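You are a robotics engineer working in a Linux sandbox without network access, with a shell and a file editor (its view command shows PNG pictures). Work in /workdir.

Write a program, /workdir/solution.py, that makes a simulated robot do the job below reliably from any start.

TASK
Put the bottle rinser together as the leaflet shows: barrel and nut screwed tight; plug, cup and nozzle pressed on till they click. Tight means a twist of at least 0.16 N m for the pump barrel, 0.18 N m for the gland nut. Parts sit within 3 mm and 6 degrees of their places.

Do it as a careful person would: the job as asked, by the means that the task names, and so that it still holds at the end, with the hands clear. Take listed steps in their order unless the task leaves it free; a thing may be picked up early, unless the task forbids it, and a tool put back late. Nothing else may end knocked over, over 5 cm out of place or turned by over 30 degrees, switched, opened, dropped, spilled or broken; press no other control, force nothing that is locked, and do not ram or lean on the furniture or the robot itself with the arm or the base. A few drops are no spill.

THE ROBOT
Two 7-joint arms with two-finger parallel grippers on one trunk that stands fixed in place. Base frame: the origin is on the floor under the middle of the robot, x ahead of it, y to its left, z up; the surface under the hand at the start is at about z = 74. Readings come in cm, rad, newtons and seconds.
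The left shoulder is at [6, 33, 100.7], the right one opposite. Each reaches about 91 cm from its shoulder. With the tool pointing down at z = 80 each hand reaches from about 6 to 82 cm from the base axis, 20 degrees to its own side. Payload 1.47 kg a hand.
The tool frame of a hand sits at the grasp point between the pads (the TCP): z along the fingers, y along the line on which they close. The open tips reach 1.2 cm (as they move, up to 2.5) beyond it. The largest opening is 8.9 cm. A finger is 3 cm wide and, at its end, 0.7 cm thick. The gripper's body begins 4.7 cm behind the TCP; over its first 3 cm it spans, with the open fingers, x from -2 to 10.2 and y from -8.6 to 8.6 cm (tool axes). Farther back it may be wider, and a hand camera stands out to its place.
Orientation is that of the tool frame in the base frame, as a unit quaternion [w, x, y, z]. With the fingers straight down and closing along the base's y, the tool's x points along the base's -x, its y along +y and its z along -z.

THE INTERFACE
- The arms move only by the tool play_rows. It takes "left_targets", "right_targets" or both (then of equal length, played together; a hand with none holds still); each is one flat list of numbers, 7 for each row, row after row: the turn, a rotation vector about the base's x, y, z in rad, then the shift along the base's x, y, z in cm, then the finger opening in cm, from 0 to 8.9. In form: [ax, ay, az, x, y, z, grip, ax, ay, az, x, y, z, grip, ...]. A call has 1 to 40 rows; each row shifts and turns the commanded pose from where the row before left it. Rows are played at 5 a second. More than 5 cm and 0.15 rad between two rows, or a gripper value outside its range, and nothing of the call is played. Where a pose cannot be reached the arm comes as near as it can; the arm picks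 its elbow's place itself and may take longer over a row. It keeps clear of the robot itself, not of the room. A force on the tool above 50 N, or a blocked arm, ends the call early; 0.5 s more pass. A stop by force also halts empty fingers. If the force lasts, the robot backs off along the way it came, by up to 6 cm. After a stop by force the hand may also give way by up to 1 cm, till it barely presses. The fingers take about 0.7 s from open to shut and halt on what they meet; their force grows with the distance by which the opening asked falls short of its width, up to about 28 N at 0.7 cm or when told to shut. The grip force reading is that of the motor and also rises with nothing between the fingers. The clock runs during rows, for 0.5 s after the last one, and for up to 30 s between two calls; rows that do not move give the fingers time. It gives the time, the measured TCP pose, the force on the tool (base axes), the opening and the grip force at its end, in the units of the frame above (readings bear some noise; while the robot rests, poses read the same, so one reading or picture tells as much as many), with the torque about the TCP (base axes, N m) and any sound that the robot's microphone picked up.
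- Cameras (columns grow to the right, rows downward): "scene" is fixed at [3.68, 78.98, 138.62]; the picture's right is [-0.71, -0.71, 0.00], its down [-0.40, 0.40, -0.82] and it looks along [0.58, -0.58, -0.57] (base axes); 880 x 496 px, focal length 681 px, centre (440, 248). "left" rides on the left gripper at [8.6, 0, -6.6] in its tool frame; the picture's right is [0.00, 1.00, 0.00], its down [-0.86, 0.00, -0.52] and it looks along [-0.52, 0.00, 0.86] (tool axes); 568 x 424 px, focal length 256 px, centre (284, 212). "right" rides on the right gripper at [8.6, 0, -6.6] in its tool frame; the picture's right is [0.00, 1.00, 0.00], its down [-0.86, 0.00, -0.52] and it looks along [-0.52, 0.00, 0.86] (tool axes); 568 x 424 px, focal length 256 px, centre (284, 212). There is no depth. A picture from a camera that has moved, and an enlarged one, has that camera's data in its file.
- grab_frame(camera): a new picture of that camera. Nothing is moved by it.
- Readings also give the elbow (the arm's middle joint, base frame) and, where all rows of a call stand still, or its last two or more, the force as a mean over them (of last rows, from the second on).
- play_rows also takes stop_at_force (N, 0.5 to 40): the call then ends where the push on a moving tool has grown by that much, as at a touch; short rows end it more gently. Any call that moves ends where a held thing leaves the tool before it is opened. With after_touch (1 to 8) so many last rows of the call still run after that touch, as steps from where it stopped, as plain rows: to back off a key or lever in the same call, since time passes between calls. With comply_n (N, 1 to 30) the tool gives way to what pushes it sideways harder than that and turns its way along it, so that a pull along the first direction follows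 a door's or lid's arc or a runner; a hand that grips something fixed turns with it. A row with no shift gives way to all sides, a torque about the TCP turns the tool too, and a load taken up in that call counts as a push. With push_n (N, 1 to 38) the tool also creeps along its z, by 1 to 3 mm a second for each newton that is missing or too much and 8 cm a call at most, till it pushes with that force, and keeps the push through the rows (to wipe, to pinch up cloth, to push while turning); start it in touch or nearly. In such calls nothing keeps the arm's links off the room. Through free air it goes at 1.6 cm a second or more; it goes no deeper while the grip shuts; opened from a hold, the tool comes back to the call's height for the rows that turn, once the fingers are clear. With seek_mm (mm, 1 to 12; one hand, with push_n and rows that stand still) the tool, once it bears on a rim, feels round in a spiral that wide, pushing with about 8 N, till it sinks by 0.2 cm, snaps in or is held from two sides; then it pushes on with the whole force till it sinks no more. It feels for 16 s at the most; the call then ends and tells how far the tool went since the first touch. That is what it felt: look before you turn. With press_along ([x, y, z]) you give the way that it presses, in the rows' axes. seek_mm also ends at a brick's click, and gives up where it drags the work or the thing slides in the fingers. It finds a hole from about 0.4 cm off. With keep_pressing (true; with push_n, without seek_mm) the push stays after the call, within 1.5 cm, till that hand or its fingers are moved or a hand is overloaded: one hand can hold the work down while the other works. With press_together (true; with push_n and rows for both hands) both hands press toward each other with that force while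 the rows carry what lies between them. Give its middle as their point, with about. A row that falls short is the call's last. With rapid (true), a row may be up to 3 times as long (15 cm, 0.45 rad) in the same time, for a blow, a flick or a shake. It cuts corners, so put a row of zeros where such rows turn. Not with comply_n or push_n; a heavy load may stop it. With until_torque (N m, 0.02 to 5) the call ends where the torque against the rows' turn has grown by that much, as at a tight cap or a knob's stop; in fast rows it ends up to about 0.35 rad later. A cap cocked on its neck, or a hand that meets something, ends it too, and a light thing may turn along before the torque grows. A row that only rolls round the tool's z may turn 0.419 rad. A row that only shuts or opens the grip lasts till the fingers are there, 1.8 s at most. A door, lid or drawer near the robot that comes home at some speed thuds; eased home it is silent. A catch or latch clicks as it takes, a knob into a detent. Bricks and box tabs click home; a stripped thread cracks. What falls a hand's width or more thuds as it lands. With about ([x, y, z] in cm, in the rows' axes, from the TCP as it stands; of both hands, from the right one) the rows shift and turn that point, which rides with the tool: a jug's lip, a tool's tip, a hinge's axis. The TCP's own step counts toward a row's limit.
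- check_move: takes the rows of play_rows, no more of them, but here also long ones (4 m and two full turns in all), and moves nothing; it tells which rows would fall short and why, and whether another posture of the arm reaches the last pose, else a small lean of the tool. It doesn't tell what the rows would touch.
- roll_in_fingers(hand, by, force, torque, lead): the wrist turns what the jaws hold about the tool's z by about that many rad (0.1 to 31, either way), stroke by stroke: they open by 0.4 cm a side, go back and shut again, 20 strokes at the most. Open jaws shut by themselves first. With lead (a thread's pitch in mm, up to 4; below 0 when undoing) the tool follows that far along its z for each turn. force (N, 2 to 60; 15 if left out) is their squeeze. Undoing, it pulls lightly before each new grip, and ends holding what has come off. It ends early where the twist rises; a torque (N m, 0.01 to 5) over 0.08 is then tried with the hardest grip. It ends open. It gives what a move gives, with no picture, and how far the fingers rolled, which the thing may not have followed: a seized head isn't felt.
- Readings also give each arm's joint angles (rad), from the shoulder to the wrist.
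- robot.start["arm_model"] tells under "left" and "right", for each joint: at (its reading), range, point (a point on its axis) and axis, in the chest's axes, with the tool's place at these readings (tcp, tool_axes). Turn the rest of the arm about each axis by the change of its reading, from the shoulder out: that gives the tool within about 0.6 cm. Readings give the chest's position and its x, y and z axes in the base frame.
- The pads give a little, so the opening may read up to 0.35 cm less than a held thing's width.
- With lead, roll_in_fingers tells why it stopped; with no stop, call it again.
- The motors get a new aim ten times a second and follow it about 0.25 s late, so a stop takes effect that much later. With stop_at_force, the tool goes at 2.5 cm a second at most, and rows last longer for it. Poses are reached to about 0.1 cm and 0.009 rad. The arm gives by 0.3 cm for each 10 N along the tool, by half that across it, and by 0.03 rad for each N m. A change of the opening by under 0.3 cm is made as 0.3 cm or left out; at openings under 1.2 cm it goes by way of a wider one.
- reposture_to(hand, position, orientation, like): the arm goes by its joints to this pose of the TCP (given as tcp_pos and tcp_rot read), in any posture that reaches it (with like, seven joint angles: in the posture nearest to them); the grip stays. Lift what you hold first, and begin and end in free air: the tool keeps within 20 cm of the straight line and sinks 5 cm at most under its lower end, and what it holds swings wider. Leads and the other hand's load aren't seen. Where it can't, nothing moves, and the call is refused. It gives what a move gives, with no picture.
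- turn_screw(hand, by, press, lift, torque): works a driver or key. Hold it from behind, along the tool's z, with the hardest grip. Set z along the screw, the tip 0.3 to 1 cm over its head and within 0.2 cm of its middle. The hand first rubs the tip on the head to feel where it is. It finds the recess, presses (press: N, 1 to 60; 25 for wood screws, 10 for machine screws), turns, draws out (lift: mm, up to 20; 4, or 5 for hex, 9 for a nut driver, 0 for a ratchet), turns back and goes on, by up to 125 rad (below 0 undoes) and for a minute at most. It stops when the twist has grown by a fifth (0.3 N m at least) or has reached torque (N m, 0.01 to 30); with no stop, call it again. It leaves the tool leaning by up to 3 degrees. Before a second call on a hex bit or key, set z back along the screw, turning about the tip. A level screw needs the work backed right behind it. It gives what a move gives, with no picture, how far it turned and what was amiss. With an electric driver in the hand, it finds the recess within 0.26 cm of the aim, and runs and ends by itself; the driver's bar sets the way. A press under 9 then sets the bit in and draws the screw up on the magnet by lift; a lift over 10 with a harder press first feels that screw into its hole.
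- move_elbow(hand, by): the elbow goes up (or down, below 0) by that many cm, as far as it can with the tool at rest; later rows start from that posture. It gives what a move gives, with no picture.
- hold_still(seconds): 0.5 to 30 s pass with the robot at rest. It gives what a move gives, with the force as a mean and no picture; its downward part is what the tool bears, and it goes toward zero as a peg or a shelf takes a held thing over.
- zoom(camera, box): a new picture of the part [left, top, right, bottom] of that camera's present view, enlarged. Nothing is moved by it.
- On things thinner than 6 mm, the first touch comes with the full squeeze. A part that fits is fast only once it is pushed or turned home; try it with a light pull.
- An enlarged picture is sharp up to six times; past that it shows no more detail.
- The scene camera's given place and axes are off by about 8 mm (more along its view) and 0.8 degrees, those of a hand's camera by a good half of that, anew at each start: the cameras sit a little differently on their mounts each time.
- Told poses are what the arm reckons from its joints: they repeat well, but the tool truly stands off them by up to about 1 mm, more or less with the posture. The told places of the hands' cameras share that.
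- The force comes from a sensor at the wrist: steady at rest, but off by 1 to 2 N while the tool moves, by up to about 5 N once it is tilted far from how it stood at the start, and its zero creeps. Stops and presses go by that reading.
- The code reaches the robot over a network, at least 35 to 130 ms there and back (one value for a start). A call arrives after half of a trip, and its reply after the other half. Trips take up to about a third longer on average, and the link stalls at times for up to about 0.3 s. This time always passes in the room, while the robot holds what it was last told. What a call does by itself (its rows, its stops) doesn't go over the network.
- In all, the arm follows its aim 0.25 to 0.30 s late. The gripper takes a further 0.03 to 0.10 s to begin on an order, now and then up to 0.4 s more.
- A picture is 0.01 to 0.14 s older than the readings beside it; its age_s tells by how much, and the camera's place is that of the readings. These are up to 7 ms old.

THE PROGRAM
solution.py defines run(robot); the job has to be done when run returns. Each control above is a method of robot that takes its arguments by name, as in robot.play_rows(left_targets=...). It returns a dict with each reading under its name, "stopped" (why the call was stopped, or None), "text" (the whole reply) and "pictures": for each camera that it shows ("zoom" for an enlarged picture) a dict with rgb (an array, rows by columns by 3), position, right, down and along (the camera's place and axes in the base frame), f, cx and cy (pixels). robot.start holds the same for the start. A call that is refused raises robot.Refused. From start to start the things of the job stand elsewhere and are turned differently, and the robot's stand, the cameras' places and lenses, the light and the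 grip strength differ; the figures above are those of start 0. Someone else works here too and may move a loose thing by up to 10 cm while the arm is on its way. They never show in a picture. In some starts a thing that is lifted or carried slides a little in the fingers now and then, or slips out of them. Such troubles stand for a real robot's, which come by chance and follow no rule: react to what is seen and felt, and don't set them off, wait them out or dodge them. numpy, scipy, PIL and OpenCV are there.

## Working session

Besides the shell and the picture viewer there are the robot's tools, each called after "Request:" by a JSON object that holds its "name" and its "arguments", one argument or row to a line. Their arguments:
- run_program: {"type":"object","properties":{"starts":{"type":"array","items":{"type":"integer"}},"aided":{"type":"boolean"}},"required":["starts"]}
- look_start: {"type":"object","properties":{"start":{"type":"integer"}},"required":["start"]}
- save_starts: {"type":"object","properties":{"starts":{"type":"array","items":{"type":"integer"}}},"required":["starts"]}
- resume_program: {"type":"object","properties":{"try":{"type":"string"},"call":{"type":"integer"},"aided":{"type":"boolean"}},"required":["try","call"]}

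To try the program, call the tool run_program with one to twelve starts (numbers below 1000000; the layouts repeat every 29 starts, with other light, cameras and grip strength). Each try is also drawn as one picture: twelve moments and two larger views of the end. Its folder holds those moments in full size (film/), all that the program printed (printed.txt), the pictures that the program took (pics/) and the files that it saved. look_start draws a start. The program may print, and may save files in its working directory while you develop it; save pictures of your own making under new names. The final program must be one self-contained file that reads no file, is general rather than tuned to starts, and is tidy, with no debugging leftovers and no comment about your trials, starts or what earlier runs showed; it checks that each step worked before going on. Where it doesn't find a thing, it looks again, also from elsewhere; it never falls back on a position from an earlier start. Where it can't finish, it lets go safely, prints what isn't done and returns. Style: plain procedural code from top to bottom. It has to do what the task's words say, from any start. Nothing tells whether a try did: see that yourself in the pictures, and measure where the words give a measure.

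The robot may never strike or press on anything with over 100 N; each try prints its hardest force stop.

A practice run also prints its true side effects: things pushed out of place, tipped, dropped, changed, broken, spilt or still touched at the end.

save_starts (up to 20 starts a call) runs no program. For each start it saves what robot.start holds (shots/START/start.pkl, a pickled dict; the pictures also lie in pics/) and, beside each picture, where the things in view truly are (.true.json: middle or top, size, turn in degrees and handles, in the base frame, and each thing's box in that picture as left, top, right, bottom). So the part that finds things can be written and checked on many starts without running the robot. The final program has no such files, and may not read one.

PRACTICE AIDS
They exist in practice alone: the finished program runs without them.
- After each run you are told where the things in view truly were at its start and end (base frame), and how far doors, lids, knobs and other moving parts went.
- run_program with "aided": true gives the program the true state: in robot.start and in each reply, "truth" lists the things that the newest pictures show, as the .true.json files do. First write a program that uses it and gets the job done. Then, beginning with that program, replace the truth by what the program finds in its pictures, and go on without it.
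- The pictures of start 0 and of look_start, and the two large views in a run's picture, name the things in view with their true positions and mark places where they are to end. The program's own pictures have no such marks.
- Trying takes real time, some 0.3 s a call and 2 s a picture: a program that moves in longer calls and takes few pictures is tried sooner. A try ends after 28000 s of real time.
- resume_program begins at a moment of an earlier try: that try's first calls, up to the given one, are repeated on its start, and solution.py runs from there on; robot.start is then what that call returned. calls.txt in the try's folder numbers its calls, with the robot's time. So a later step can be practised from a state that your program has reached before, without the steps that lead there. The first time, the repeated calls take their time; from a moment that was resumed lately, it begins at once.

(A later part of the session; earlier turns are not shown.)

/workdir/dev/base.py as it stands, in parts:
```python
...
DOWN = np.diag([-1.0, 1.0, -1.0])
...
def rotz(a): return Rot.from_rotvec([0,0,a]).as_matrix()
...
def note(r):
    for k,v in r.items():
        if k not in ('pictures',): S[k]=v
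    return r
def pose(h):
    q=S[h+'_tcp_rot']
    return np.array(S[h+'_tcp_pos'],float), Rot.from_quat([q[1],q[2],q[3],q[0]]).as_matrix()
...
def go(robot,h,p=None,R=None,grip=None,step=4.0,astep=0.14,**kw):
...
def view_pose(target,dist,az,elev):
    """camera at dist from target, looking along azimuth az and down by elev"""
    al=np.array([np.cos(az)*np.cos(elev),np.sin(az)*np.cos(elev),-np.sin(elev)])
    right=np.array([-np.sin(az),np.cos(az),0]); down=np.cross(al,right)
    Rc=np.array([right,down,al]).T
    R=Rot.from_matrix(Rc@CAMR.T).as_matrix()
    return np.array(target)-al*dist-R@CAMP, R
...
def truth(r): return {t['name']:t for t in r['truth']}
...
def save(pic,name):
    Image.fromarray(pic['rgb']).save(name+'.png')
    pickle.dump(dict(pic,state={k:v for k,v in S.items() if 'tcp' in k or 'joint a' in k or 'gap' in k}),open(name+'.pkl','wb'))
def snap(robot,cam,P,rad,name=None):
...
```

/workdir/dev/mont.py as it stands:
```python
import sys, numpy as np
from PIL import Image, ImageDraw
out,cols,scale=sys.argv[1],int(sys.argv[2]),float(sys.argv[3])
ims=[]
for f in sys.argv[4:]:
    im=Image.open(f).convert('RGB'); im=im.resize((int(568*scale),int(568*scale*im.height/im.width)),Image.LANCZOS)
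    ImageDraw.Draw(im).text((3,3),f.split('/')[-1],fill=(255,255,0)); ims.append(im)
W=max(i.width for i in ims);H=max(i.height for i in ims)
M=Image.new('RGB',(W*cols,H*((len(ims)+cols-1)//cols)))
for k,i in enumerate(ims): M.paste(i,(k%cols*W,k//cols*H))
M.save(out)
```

```bash
cd /workdir/runs/004_start0; python3 ../../dev/mont.py /workdir/tmp/a.png 4 0.8 drain_plug_{60,15}.png valve_ball_{60,15}.png spring_{60,15}.png guide_bush_{60,15}.png spray_nozzle_{60,15}.png gland_nut_{60,15}.png;  python3 ../../dev/mont.py /workdir/tmp/b.png 4 0.8 bottle_cup_{60,15}.png plunger_{60,15}.png pump_barrel_{60,15}.png seal_ring_{60,15}.png strainer_ring_{60,15}.png drip_grid_{60,15}.png; python3 ../../dev/mont.py /workdir/tmp/c.png 4 0.8 {bowl,boss,drain}_{85,60,42}.png bowl_5.png
```

```text
(no output)
```

View /workdir/tmp/a.png

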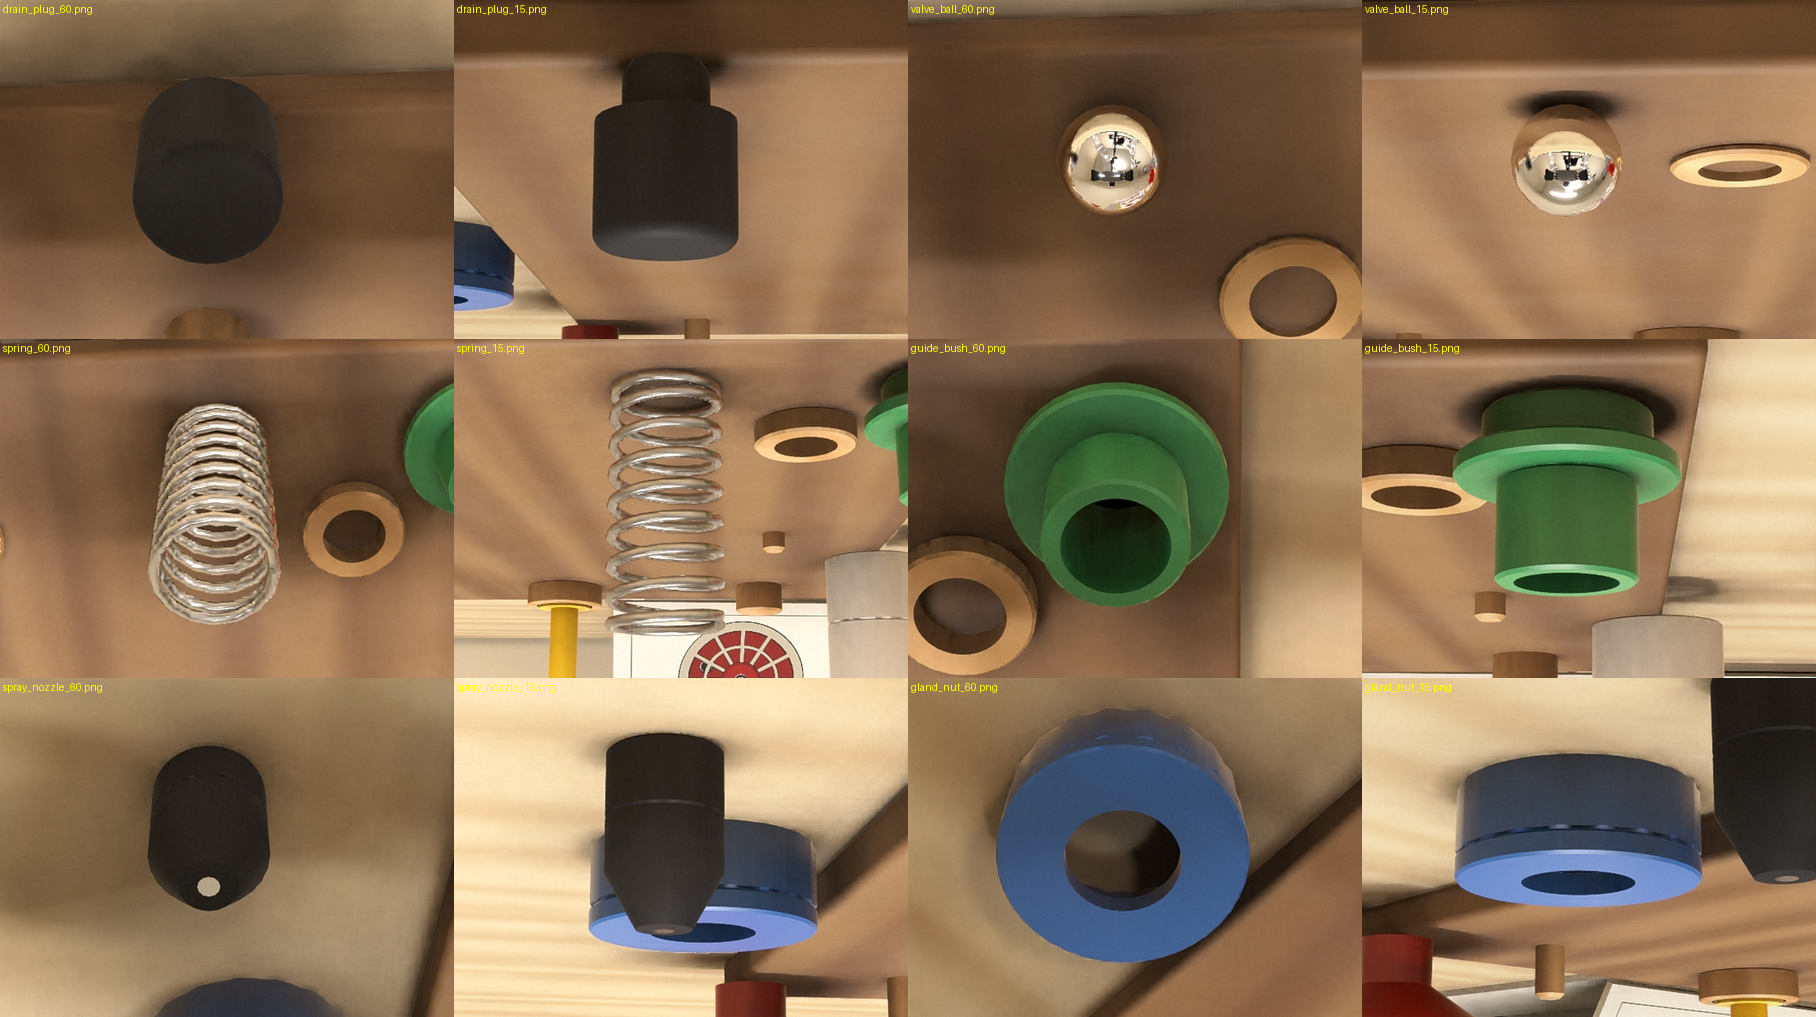

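View /workdir/tmp/b.png

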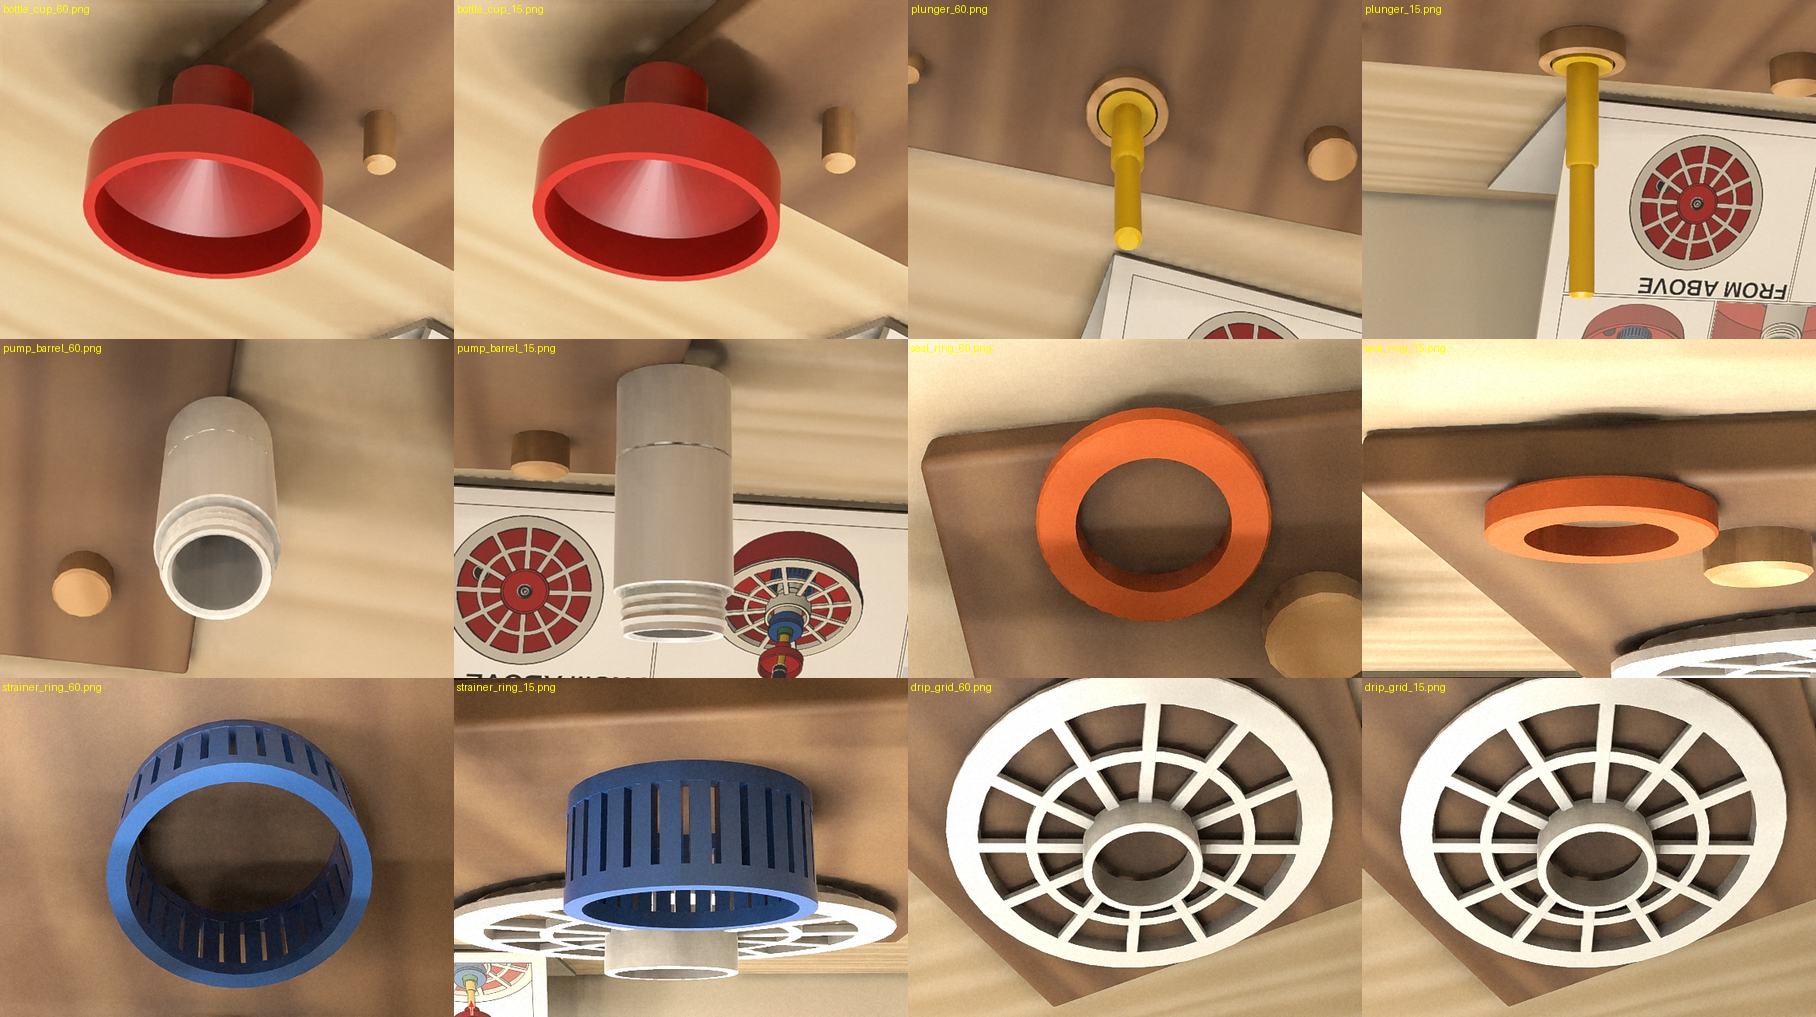

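View /workdir/tmp/c.png

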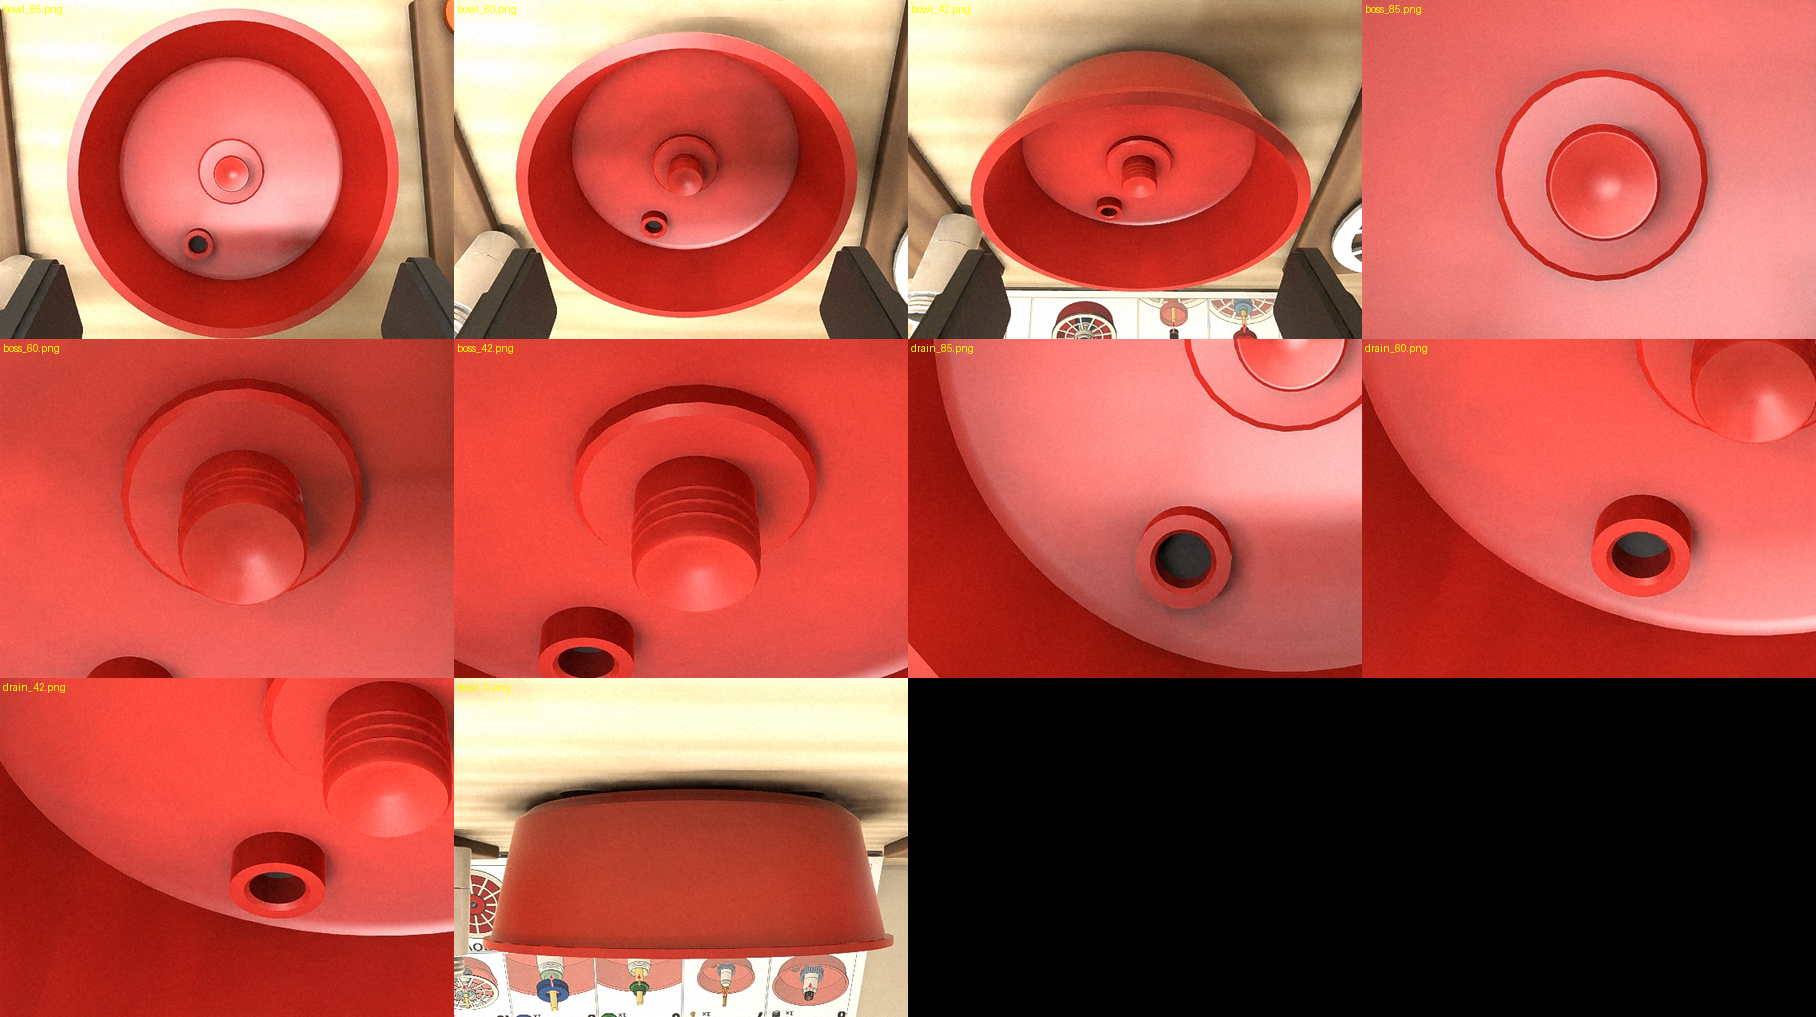

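```bash
cd /workdir; python3 -c "
import pickle, json, numpy as np
from PIL import Image
np.set_printoptions(precision=3,suppress=True,linewidth=200)
ims=[]
for i in range(20):
    s=pickle.load(open(f'shots/{i}/start.pkl','rb'))
    for h in ('left','right'):
        p=s['pictures'][h]; m=s['arm_model'][h]
        C=np.array(s['chest axes']).T
        R=C@np.array(m['tool_axes']).T
        if i<6: print(i,h,R.T@(p['position']-s[h+'_tcp_pos']), R.T@p['right'], R.T@p['along'], p['f'],p['cx'],p['cy'],p['rgb'].shape, s['pictures']['scene']['f'])
        ims.append(np.array(Image.fromarray(p['rgb']).resize((236,176),Image.LANCZOS)))
Image.fromarray(np.vstack([np.hstack(ims[j*8:j*8+8]) for j in range(5)])).save('tmp/a.png')
print([pickle.load(open(f'shots/{i}/start.pkl','rb'))['pictures']['left']['f'] for i in range(20)])
"; grep -c . runs/004_start0/printed.txt; awk '{ if ($0 ~ /err/) print }' runs/004_start0/printed.txt | sed -n '28,45p'
```

```text
0 left [ 8.595  0.037 -6.726] [-0.  1.  0.] [-0.518 -0.     0.855] 256.2 284.0 212.0 (424, 568, 3) 681.4
0 right [ 8.562 -0.014 -6.607] [-0.     1.     0.001] [-0.518 -0.001  0.855] 256.2 284.0 212.0 (424, 568, 3) 681.4
1 left [ 8.271  0.02  -6.239] [-0.  1.  0.] [-0.518 -0.     0.856] 256.2 284.0 212.0 (424, 568, 3) 681.4
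1 right [ 8.552 -0.032 -6.597] [-0.001  1.     0.   ] [-0.518 -0.     0.855] 256.2 284.0 212.0 (424, 568, 3) 681.4
2 left [ 8.573  0.055 -6.706] [-0.001  1.     0.002] [-0.517 -0.002  0.856] 256.2 284.0 212.0 (424, 568, 3) 681.4
2 right [ 8.645  0.03  -6.553] [-0.001  1.     0.002] [-0.517 -0.002  0.856] 256.2 284.0 212.0 (424, 568, 3) 681.4
3 left [ 8.693  0.071 -6.716] [0.001 1.    0.001] [-0.516 -0.     0.857] 256.2 284.0 212.0 (424, 568, 3) 503.7
3 right [ 8.632  0.118 -6.64 ] [0.001 1.    0.001] [-0.516 -0.     0.857] 256.2 284.0 212.0 (424, 568, 3) 503.7
4 left [ 8.581 -0.002 -6.708] [-0.001  1.    -0.   ] [-0.517 -0.     0.856] 256.2 284.0 212.0 (424, 568, 3) 681.4
4 right [ 8.553 -0.045 -6.629] [-0.001  1.    -0.   ] [-0.517 -0.001  0.856] 256.2 284.0 212.0 (424, 568, 3) 681.4
5 left [ 8.568 -0.041 -6.733] [ 0.001  1.    -0.001] [-0.517  0.002  0.856] 256.2 284.0 212.0 (424, 568, 3) 496.1
5 right [ 8.57  -0.064 -6.613] [ 0.     1.    -0.001] [-0.517  0.002  0.856] 256.2 284.0 212.0 (424, 568, 3) 496.1
[256.2, 256.2, 256.2, 256.2, 256.2, 256.2, 256.2, 256.2, 256.2, 256.2, 256.2, 256.2, 256.2, 256.2, 256.2, 256.2, 256.2, 256.2, 256.2, 256.2]
82
right t 53.7 at [ 59.35 -20.18  93.94] err [-0.03  0.01 -0.06] [-0.23 -0.12  0.33] gap 8.88 F [0.2, 0.0, -0.6]
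right t 55.7 at [ 53.47 -21.23  94.05] err [0.08 0.02 0.05] [ 0.07  0.17 -0.08] gap 8.88 F [0.4, 0.6, 0.9]
right t 57.5 at [ 53.39 -21.22  81.17] err [0.   0.03 0.01] [-0.11  0.    0.1 ] gap 8.88 F [0.7, 0.5, 0.9]
right t 60.3 at [ 53.37 -21.3   93.95] err [-0.02 -0.05 -0.05] [-0.11  0.    0.1 ] gap 8.88 F [0.6, 0.3, 1.2]
right t 63.7 at [ 64.62 -19.06  94.11] err [-0.2  -0.18  0.11] [ 0.2  -0.56 -0.69] gap 8.88 F [0.2, 0.2, -0.2]
right t 65.7 at [ 64.83 -18.75  83.52] err [ 0.01  0.13 -0.1 ] [ 0.45  0.05 -0.08] gap 8.88 F [0.2, -0.2, 0.1]
right t 68.1 at [ 64.79 -18.78  92.3 ] err [-0.03  0.1  -1.7 ] [-0.02 -0.02  0.03] gap 8.88 F [0.1, 0.2, 0.1]
right t 70.1 at [ 60.55 -23.18  93.93] err [ 0.03 -0.   -0.07] [-0.05  0.2  -0.39] gap 8.88 F [0.0, 0.6, 0.8]
right t 71.4 at [ 60.46 -23.13  80.59] err [-0.06  0.05 -0.07] [0.02 0.14 0.16] gap 8.88 F [-0.2, 0.4, 0.5]
right t 74.1 at [ 60.53 -23.27  94.02] err [ 0.01 -0.09  0.02] [-0.08  0.03 -0.17] gap 8.88 F [0.2, 0.3, 0.6]
right t 74.9 at [ 62.35 -22.42  93.99] err [-1.217e+01 -6.070e+00 -1.000e-02] [ 30.29 -25.59  -8.25] gap 8.88 F [0.3, 0.4, 0.0]
right t 75.7 at [ 62.74 -22.43  93.75] err [-11.78  -6.08   6.4 ] [ 29.26 -24.9   -8.3 ] gap 8.88 F [-0.1, 0.4, 0.8]
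right t 77.7 at [ 63.01 -22.26  93.79] err [-11.51  -5.91  -0.21] [ 28.58 -24.15  -8.35] gap 8.88 F [-0.1, 0.3, 0.6]
right t 78.5 at [ 63.   -22.25  93.77] err [-7.5  -0.15 -0.23] [-6.27  4.29 -8.92] gap 8.88 F [-0.2, 0.3, 0.7]
right t 79.2 at [ 63.5  -22.06  92.82] err [-7.    0.04  9.64] [-5.88  4.02 -9.47] gap 8.88 F [-0.1, 0.1, 0.7]
right t 81.3 at [ 63.49 -22.04  92.84] err [-7.01  0.06 -1.16] [-5.88  4.02 -9.47] gap 8.88 F [-0.1, 0.1, 0.7]
right t 84.1 at [ 64.22  -5.99 102.99] err [ 0.04 -0.55 -0.25] [ 0.58 -0.59  0.62] gap 8.88 F [0.0, -0.1, 0.1]
right t 85.6 at [ 64.06  -5.81 103.07] err [-0.12 -0.37 -0.17] [ 0.69 -0.58  0.62] gap 8.88 F [0.0, 0.0, 0.1]
```

View /workdir/tmp/a.png

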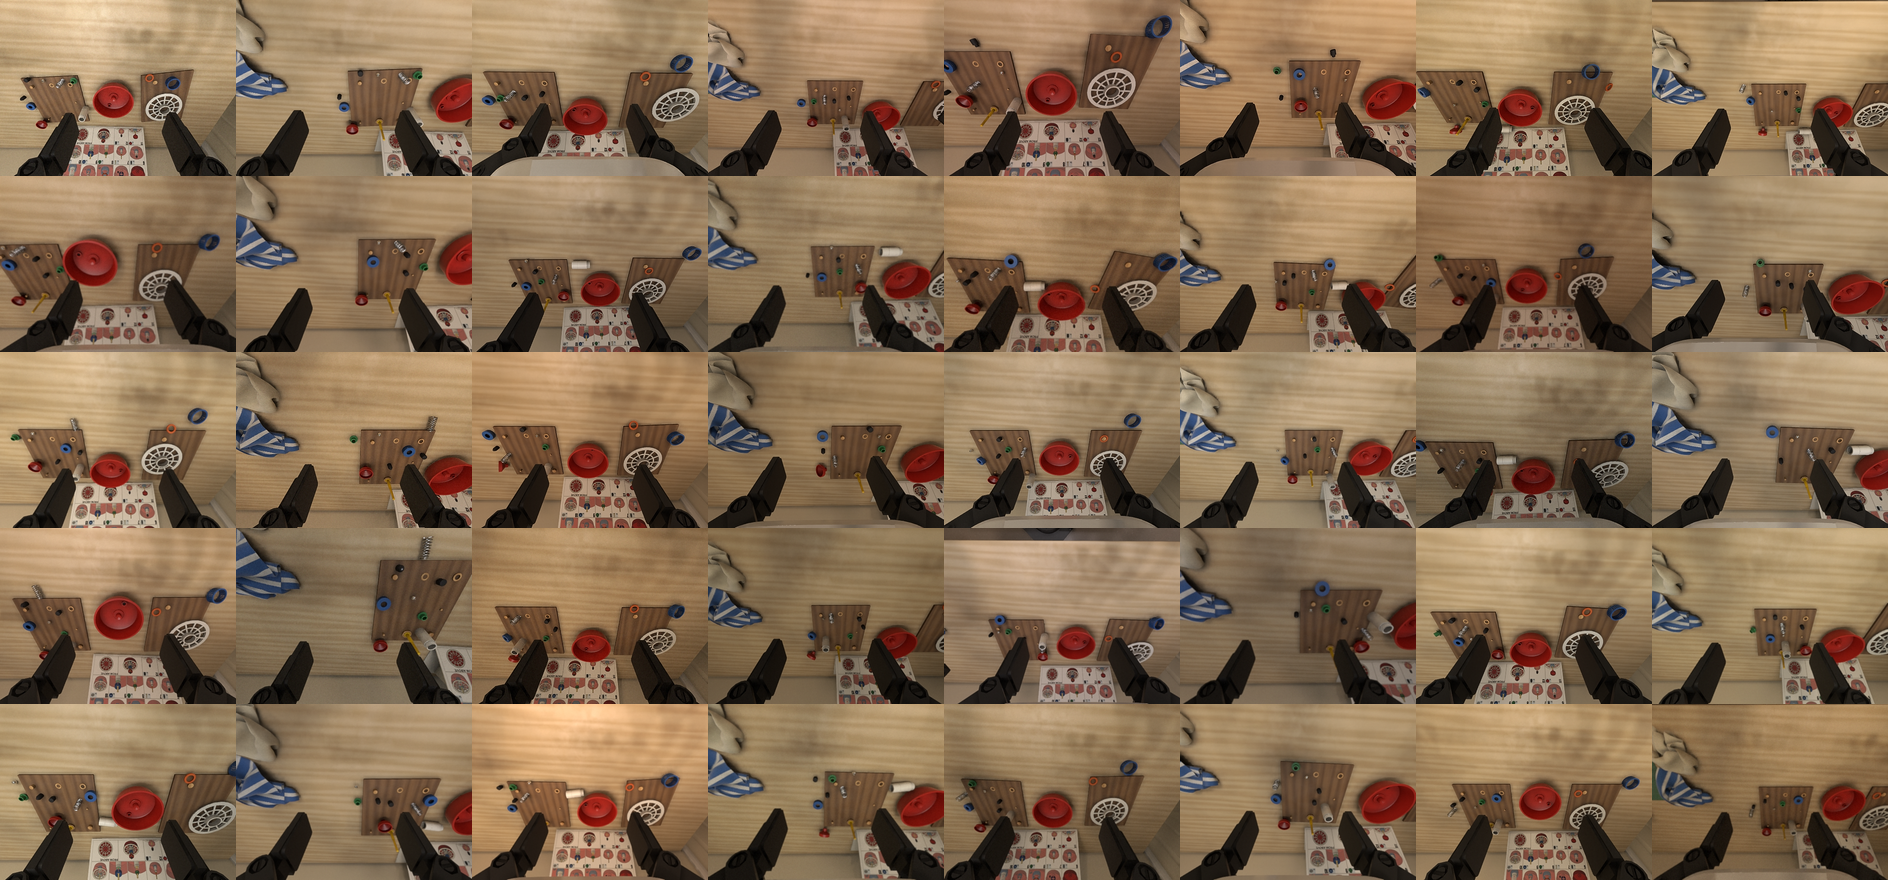

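```bash
cd /workdir; cat > dev/e3.py <<'EOF'
def run(robot):
    t00=time.time()
    note(robot.start)
    pickle.dump({k:v for k,v in robot.start.items() if k!='truth'},open('start.pkl','wb'))
    T=truth(robot.start)
    go(robot,'right',[35,-35,105],DOWN)
    def views(h,n,lst,P=None,rad=None,extra=()):
        P=np.array(T[n]['centre']) if P is None else np.array(P)
        rad=rad or max(T[n]['size'])*0.6+0.5
        for k,(az,e,dist) in enumerate(lst):
            p,R=view_pose(P,dist,np.radians(az),np.radians(e))
            if p[2]<88 or pose(h)[0][2]<88:
                go(robot,h,[*pose(h)[0][:2],max(p[2],92)])
                go(robot,h,[p[0],p[1],max(p[2],92)],R)
            go(robot,h,p,R)
            note(robot.hold_still(seconds=0.5))
            snap(robot,h,P,rad,n.replace(' ','_')+f'_{h}_{k}')
            for nm,Q,r in extra: snap(robot,h,Q,r,nm+f'_{h}_{k}')
    B=np.array(T['rinser bowl']['centre'])
    views('left','rinser bowl',[(0,59,26),(0,40,26),(0,80,26),(45,59,26),(90,59,26),(90,75,26),(135,65,26),(180,80,24),(90,59,35),(20,59,20),(0,25,30)],rad=10,
          extra=[('boss',B+[0,0,-1],3),('drain',B+[4.5,-2.3,-1.5],3)])
    views('left','seal ring',[(0,59,16),(60,40,16),(120,80,16),(10,15,16)])
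    views('left','strainer ring',[(0,59,18),(60,40,18),(120,80,18),(10,15,18)])
    views('left','drip grid',[(0,59,26),(60,45,26),(100,75,26),(20,12,30)],rad=9.5,extra=[('hub',T['drip grid']['centre'],4)])
    go(robot,'left',[35,40,100],DOWN)
    views('right','gland nut',[(0,59,18),(0,35,18),(0,80,18),(-45,59,18),(-90,59,18),(-90,75,18),(-135,75,18),(-90,59,28),(-20,15,18)])
    views('right','spray nozzle',[(0,59,16),(-60,45,16),(-120,80,16),(0,12,16)])
    views('right','bottle cup',[(0,59,22),(0,35,22),(-40,50,22),(20,12,22)])
    views('right','plunger',[(10,45,26),(0,30,26),(-30,45,26)],extra=[('rodtop',np.array(T['plunger']['centre'])+[0,0,3],2.5),('rodfoot',np.array(T['plunger']['centre'])+[0,0,-3],2.5)])
    views('right','pump barrel',[(10,45,24),(0,30,24),(-30,45,24),(10,60,24)])
    views('right','guide bush',[(0,59,16),(-60,45,16),(-120,80,16),(0,10,16)])
    views('right','spring',[(0,59,16),(-60,45,16),(-120,80,16),(0,10,16)])
    views('right','drain plug',[(0,59,16),(-60,45,16),(-120,80,16),(0,10,16)])
    # fingers of the right hand as the left camera sees them
    go(robot,'right',[45,-5,100],DOWN@rotz(0))
    for nm,az,e in (('a',0,10),):
      for yaw in (0,-90):
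        go(robot,'right',[58,-5,100],rotz(np.radians(yaw))@DOWN)
        p,R=view_pose([58,-5,103],38,np.radians(az-10),np.radians(e))
        go(robot,'left',p,R)
        for g in (8.9,6,4,2,0):
            go(robot,'right',grip=g); note(robot.hold_still(seconds=0.5))
            snap(robot,'left',[58,-5,104],10,f'fing_{yaw}_{g}')
            snap(robot,'left',[58,-5,100],4,f'tip_{yaw}_{g}')
            save(robot.grab_frame(camera='right')['pictures']['right'],f'own_{yaw}_{g}')
    print('real',time.time()-t00)
EOF
cat dev/base.py dev/e3.py > solution.py
```

```text
(no output)
```

Request:
{"name": "run_program", "arguments": {
  "starts": [0],
  "aided": true
}}

```text
start 0: the program ran to its end; ended at 350 s after 350 calls; force stops 0; side effects: none; picture: runs/005_start0/film.png
truly, at the start (base frame, cm): rinser bowl middle [59.6, 23.6, 77.0], turned -3.0 degrees; strainer ring middle [51.6, 49.2, 76.2], turned -166.0 degrees; seal ring middle [49.5, 39.2, 75.2], turned 151.0 degrees; valve ball middle [50.3, -6.5, 75.7], turned 16.0 degrees; spring middle [50.8, 1.6, 77.2], turned 90.0 degrees; plunger middle [72.9, -3.1, 79.7], turned 92.0 degrees; guide bush middle [50.4, 6.7, 76.1], turned 131.0 degrees; drip grid middle [66.2, 48.6, 76.2], turned 96.0 degrees; drain plug middle [49.4, -12.5, 76.2], turned 104.0 degrees; pump barrel middle [66.8, 9.0, 78.7], turned -173.0 degrees; gland nut middle [65.2, -18.5, 74.8], turned -101.0 degrees; bottle cup middle [75.4, -15.1, 76.8], turned -84.0 degrees; spray nozzle middle [59.9, -20.1, 75.3], turned -49.0 degrees; pump board middle [62.9, -3.6, 75.2], turned -88.0 degrees; muslin middle [35.0, -48.3, 75.9], its own corners [[25.5, -52.3, 74.1], [29.8, -45.0, 74.1], [40.3, -45.8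, 74.1], [34.4, -55.4, 74.2]], 23% lying open
truly, at the end (base frame, cm): rinser bowl middle [59.6, 23.6, 77.0], turned -3.0 degrees; strainer ring middle [51.6, 49.2, 76.2], turned -166.0 degrees; seal ring middle [49.5, 39.2, 75.2], turned 151.0 degrees; valve ball middle [50.3, -6.5, 75.7], turned 16.0 degrees; spring middle [50.8, 1.6, 77.2], turned 90.0 degrees; plunger middle [72.9, -3.1, 79.7], turned 92.0 degrees; guide bush middle [50.4, 6.7, 76.1], turned 131.0 degrees; drip grid middle [66.2, 48.6, 76.2], turned 96.0 degrees; drain plug middle [49.4, -12.5, 76.2], turned 104.0 degrees; pump barrel middle [66.8, 9.0, 78.7], turned -173.0 degrees; gland nut middle [65.2, -18.5, 74.8], turned -101.0 degrees; bottle cup middle [75.4, -15.1, 76.8], turned -84.0 degrees; spray nozzle middle [59.9, -20.1, 75.3], turned -49.0 degrees; pump board middle [62.9, -3.6, 75.2], turned -88.0 degrees; bottle rinser leaflet middle [91.0, 19.0, 87.3], turned -92.0 degrees
 49.75 -12.47  91.95] err [ 0.    0.03 -0.05] [ 0.11 -0.11  0.  ] gap 8.88 F [-0.1, 0.5, 0.1]
right t 296.0 at [ 48.79 -11.21  92.08] err [0.08 0.09 0.08] [-0.07  0.23 -0.13] gap 8.88 F [0.2, 0.4, 0.2]
right t 297.2 at [ 48.65 -11.34  83.16] err [-0.06 -0.04 -0.01] [ 0.16 -0.02  0.06] gap 8.88 F [0.3, 0.8, 0.2]
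right t 299.6 at [ 48.59 -11.4   91.97] err [-0.02 -0.05 -0.03] [ 0.04 -0.16  0.02] gap 8.88 F [0.7, 0.4, 0.2]
right t 302.0 at [ 47.94 -14.98  92.03] err [-0.03  0.    0.03] [0.   0.23 0.21] gap 8.88 F [-0.3, 0.4, 0.4]
right t 303.2 at [ 48.01 -14.98  82.7 ] err [ 0.04  0.   -0.  ] [-0.07 -0.18 -0.23] gap 8.88 F [0.0, 0.5, 0.5]
right t 305.8 at [ 48.03 -14.91  92.  ] err [0.03 0.08 0.  ] [0.1  0.06 0.02] gap 8.88 F [0.1, 0.6, 0.2]
right t 309.8 at [ 44.29 -12.52  91.99] err [ 0.02 -0.02 -0.01] [-0.27 -0.16 -0.25] gap 8.88 F [0.8, 0.5, 0.9]
right t 311.0 at [ 44.24 -12.46  81.14] err [-0.03  0.04  0.03] [0.01 0.1  0.26] gap 8.88 F [0.3, 1.1, 1.3]
right t 314.2 at [ 45.01  -4.96 100.05] err [0.01 0.04 0.05] [-0.11 -0.11  0.  ] gap 8.88 F [0.6, 0.6, 0.1]
right t 315.8 at [58.07 -5.05 99.99] err [ 0.07 -0.05 -0.01] [ 0.23 -0.23 -0.23] gap 8.88 F [0.1, 0.4, 0.2]
left t 318.5 at [ 31.52  -0.47 111.72] err [-0.09 -0.12 -0.01] [ 0.16  0.36 -0.28] gap 8.88 F [0.1, -0.6, 0.1]
right t 319.3 at [ 58.03  -5.06 100.02] err [ 0.01 -0.01  0.02] [-0.   -0.11 -0.  ] gap 8.88 F [0.1, 0.4, 0.2]
right t 322.1 at [ 58.03  -5.06 100.01] err [0. 0. 0.] [0. 0. 0.] gap 6.0 F [0.0, 0.5, 0.2]
right t 324.7 at [ 58.03  -5.06 100.01] err [0. 0. 0.] [0. 0. 0.] gap 4.0 F [0.1, 0.5, 0.2]
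right t 327.3 at [ 58.03  -5.06 100.01] err [0. 0. 0.] [0. 0. 0.] gap 2.0 F [0.1, 0.5, 0.2]
right t 329.9 at [ 58.03  -5.06 100.01] err [0. 0. 0.] [0. 0. 0.] gap 0.0 F [0.1, 0.5, 0.2]
right t 334.5 at [ 58.03  -5.05 100.01] err [ 0.03 -0.05  0.01] [ 0.4   0.24 -0.08] gap 0.0 F [0.4, 0.1, 0.0]
left t 336.1 at [ 31.54  -0.39 111.77] err [-0.07 -0.04  0.04] [ 0.02 -0.35  0.19] gap 8.88 F [0.2, -0.5, -0.1]
right t 337.7 at [ 58.02  -4.99 100.04] err [0. 0. 0.] [0. 0. 0.] gap 8.88 F [0.2, 0.5, -0.1]
right t 340.4 at [ 58.02  -4.99 100.05] err [0.   0.   0.01] [0. 0. 0.] gap 6.0 F [0.3, 0.5, 0.0]
right t 343.0 at [ 58.03  -4.99 100.05] err [0.01 0.   0.  ] [0. 0. 0.] gap 4.0 F [0.2, 0.4, 0.0]
right t 345.6 at [ 58.02  -4.99 100.05] err [0. 0. 0.] [0. 0. 0.] gap 2.0 F [0.2, 0.4, 0.0]
right t 348.2 at [ 58.02  -4.99 100.05] err [0.   0.   0.01] [0. 0. 0.] gap 0.0 F [0.3, 0.4, 0.0]
real 247.50606274604797
```

```bash
cd /workdir/runs/005_start0; grep err printed.txt | awk -F'err' '{split($2,a,"]"); gsub(/\[/,"",a[1]); split(a[1],e," "); if (e[1]^2+e[2]^2+e[3]^2>0.5) print}' | cut -c1-150; python3 ../../dev/mont.py /workdir/tmp/a.png 3 1 fing_0_{8.9,4,0}.png fing_-90_{8.9,4,0}.png own_0_{8.9,4,0}.png
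```

```text
right t 131.0 at [ 66.94 -18.51  91.92] err [-0.78 -0.01 -0.08] [ 0.27 -5.15  0.18] gap 8.88 F [0.2, 0.0, -0.4]
right t 132.1 at [ 67.15 -18.53  87.2 ] err [-0.57 -0.03  3.93] [ 0.13 -2.6   0.09] gap 8.88 F [-0.4, 0.1, -0.2]
right t 134.3 at [ 67.07 -18.67  88.34] err [-0.08 -0.1  -3.66] [-0.02 -0.   -0.11] gap 8.88 F [0.2, 0.2, -0.3]
right t 225.6 at [65.1   0.71 93.43] err [-0.48 -0.42 -0.31] [-0.15 -1.59  2.87] gap 8.88 F [0.4, 0.3, 0.5]
right t 233.7 at [57.52  9.76 89.53] err [-3.18 -2.76 -1.79] [ -3.06 -12.11  23.65] gap 8.88 F [0.2, 0.7, 0.4]
right t 235.7 at [57.74  9.67 89.64] err [-5.58  1.28 -3.08] [  1.55 -26.35 -15.71] gap 8.88 F [0.4, 0.3, 0.6]
right t 237.7 at [57.73  9.53 90.83] err [ 0.01 -0.16 -1.17] [0. 0. 0.] gap 8.88 F [0.2, 0.3, 0.7]
right t 245.1 at [50.25  7.26 91.98] err [ 0.54 -0.64 -0.02] [ 3.4   5.5  26.57] gap 8.88 F [-0.3, 0.5, 0.6]
right t 245.9 at [50.25  7.28 91.5 ] err [ 0.54 -0.62  8.43] [ 3.24  5.12 25.13] gap 8.88 F [0.1, 0.3, 0.4]
```

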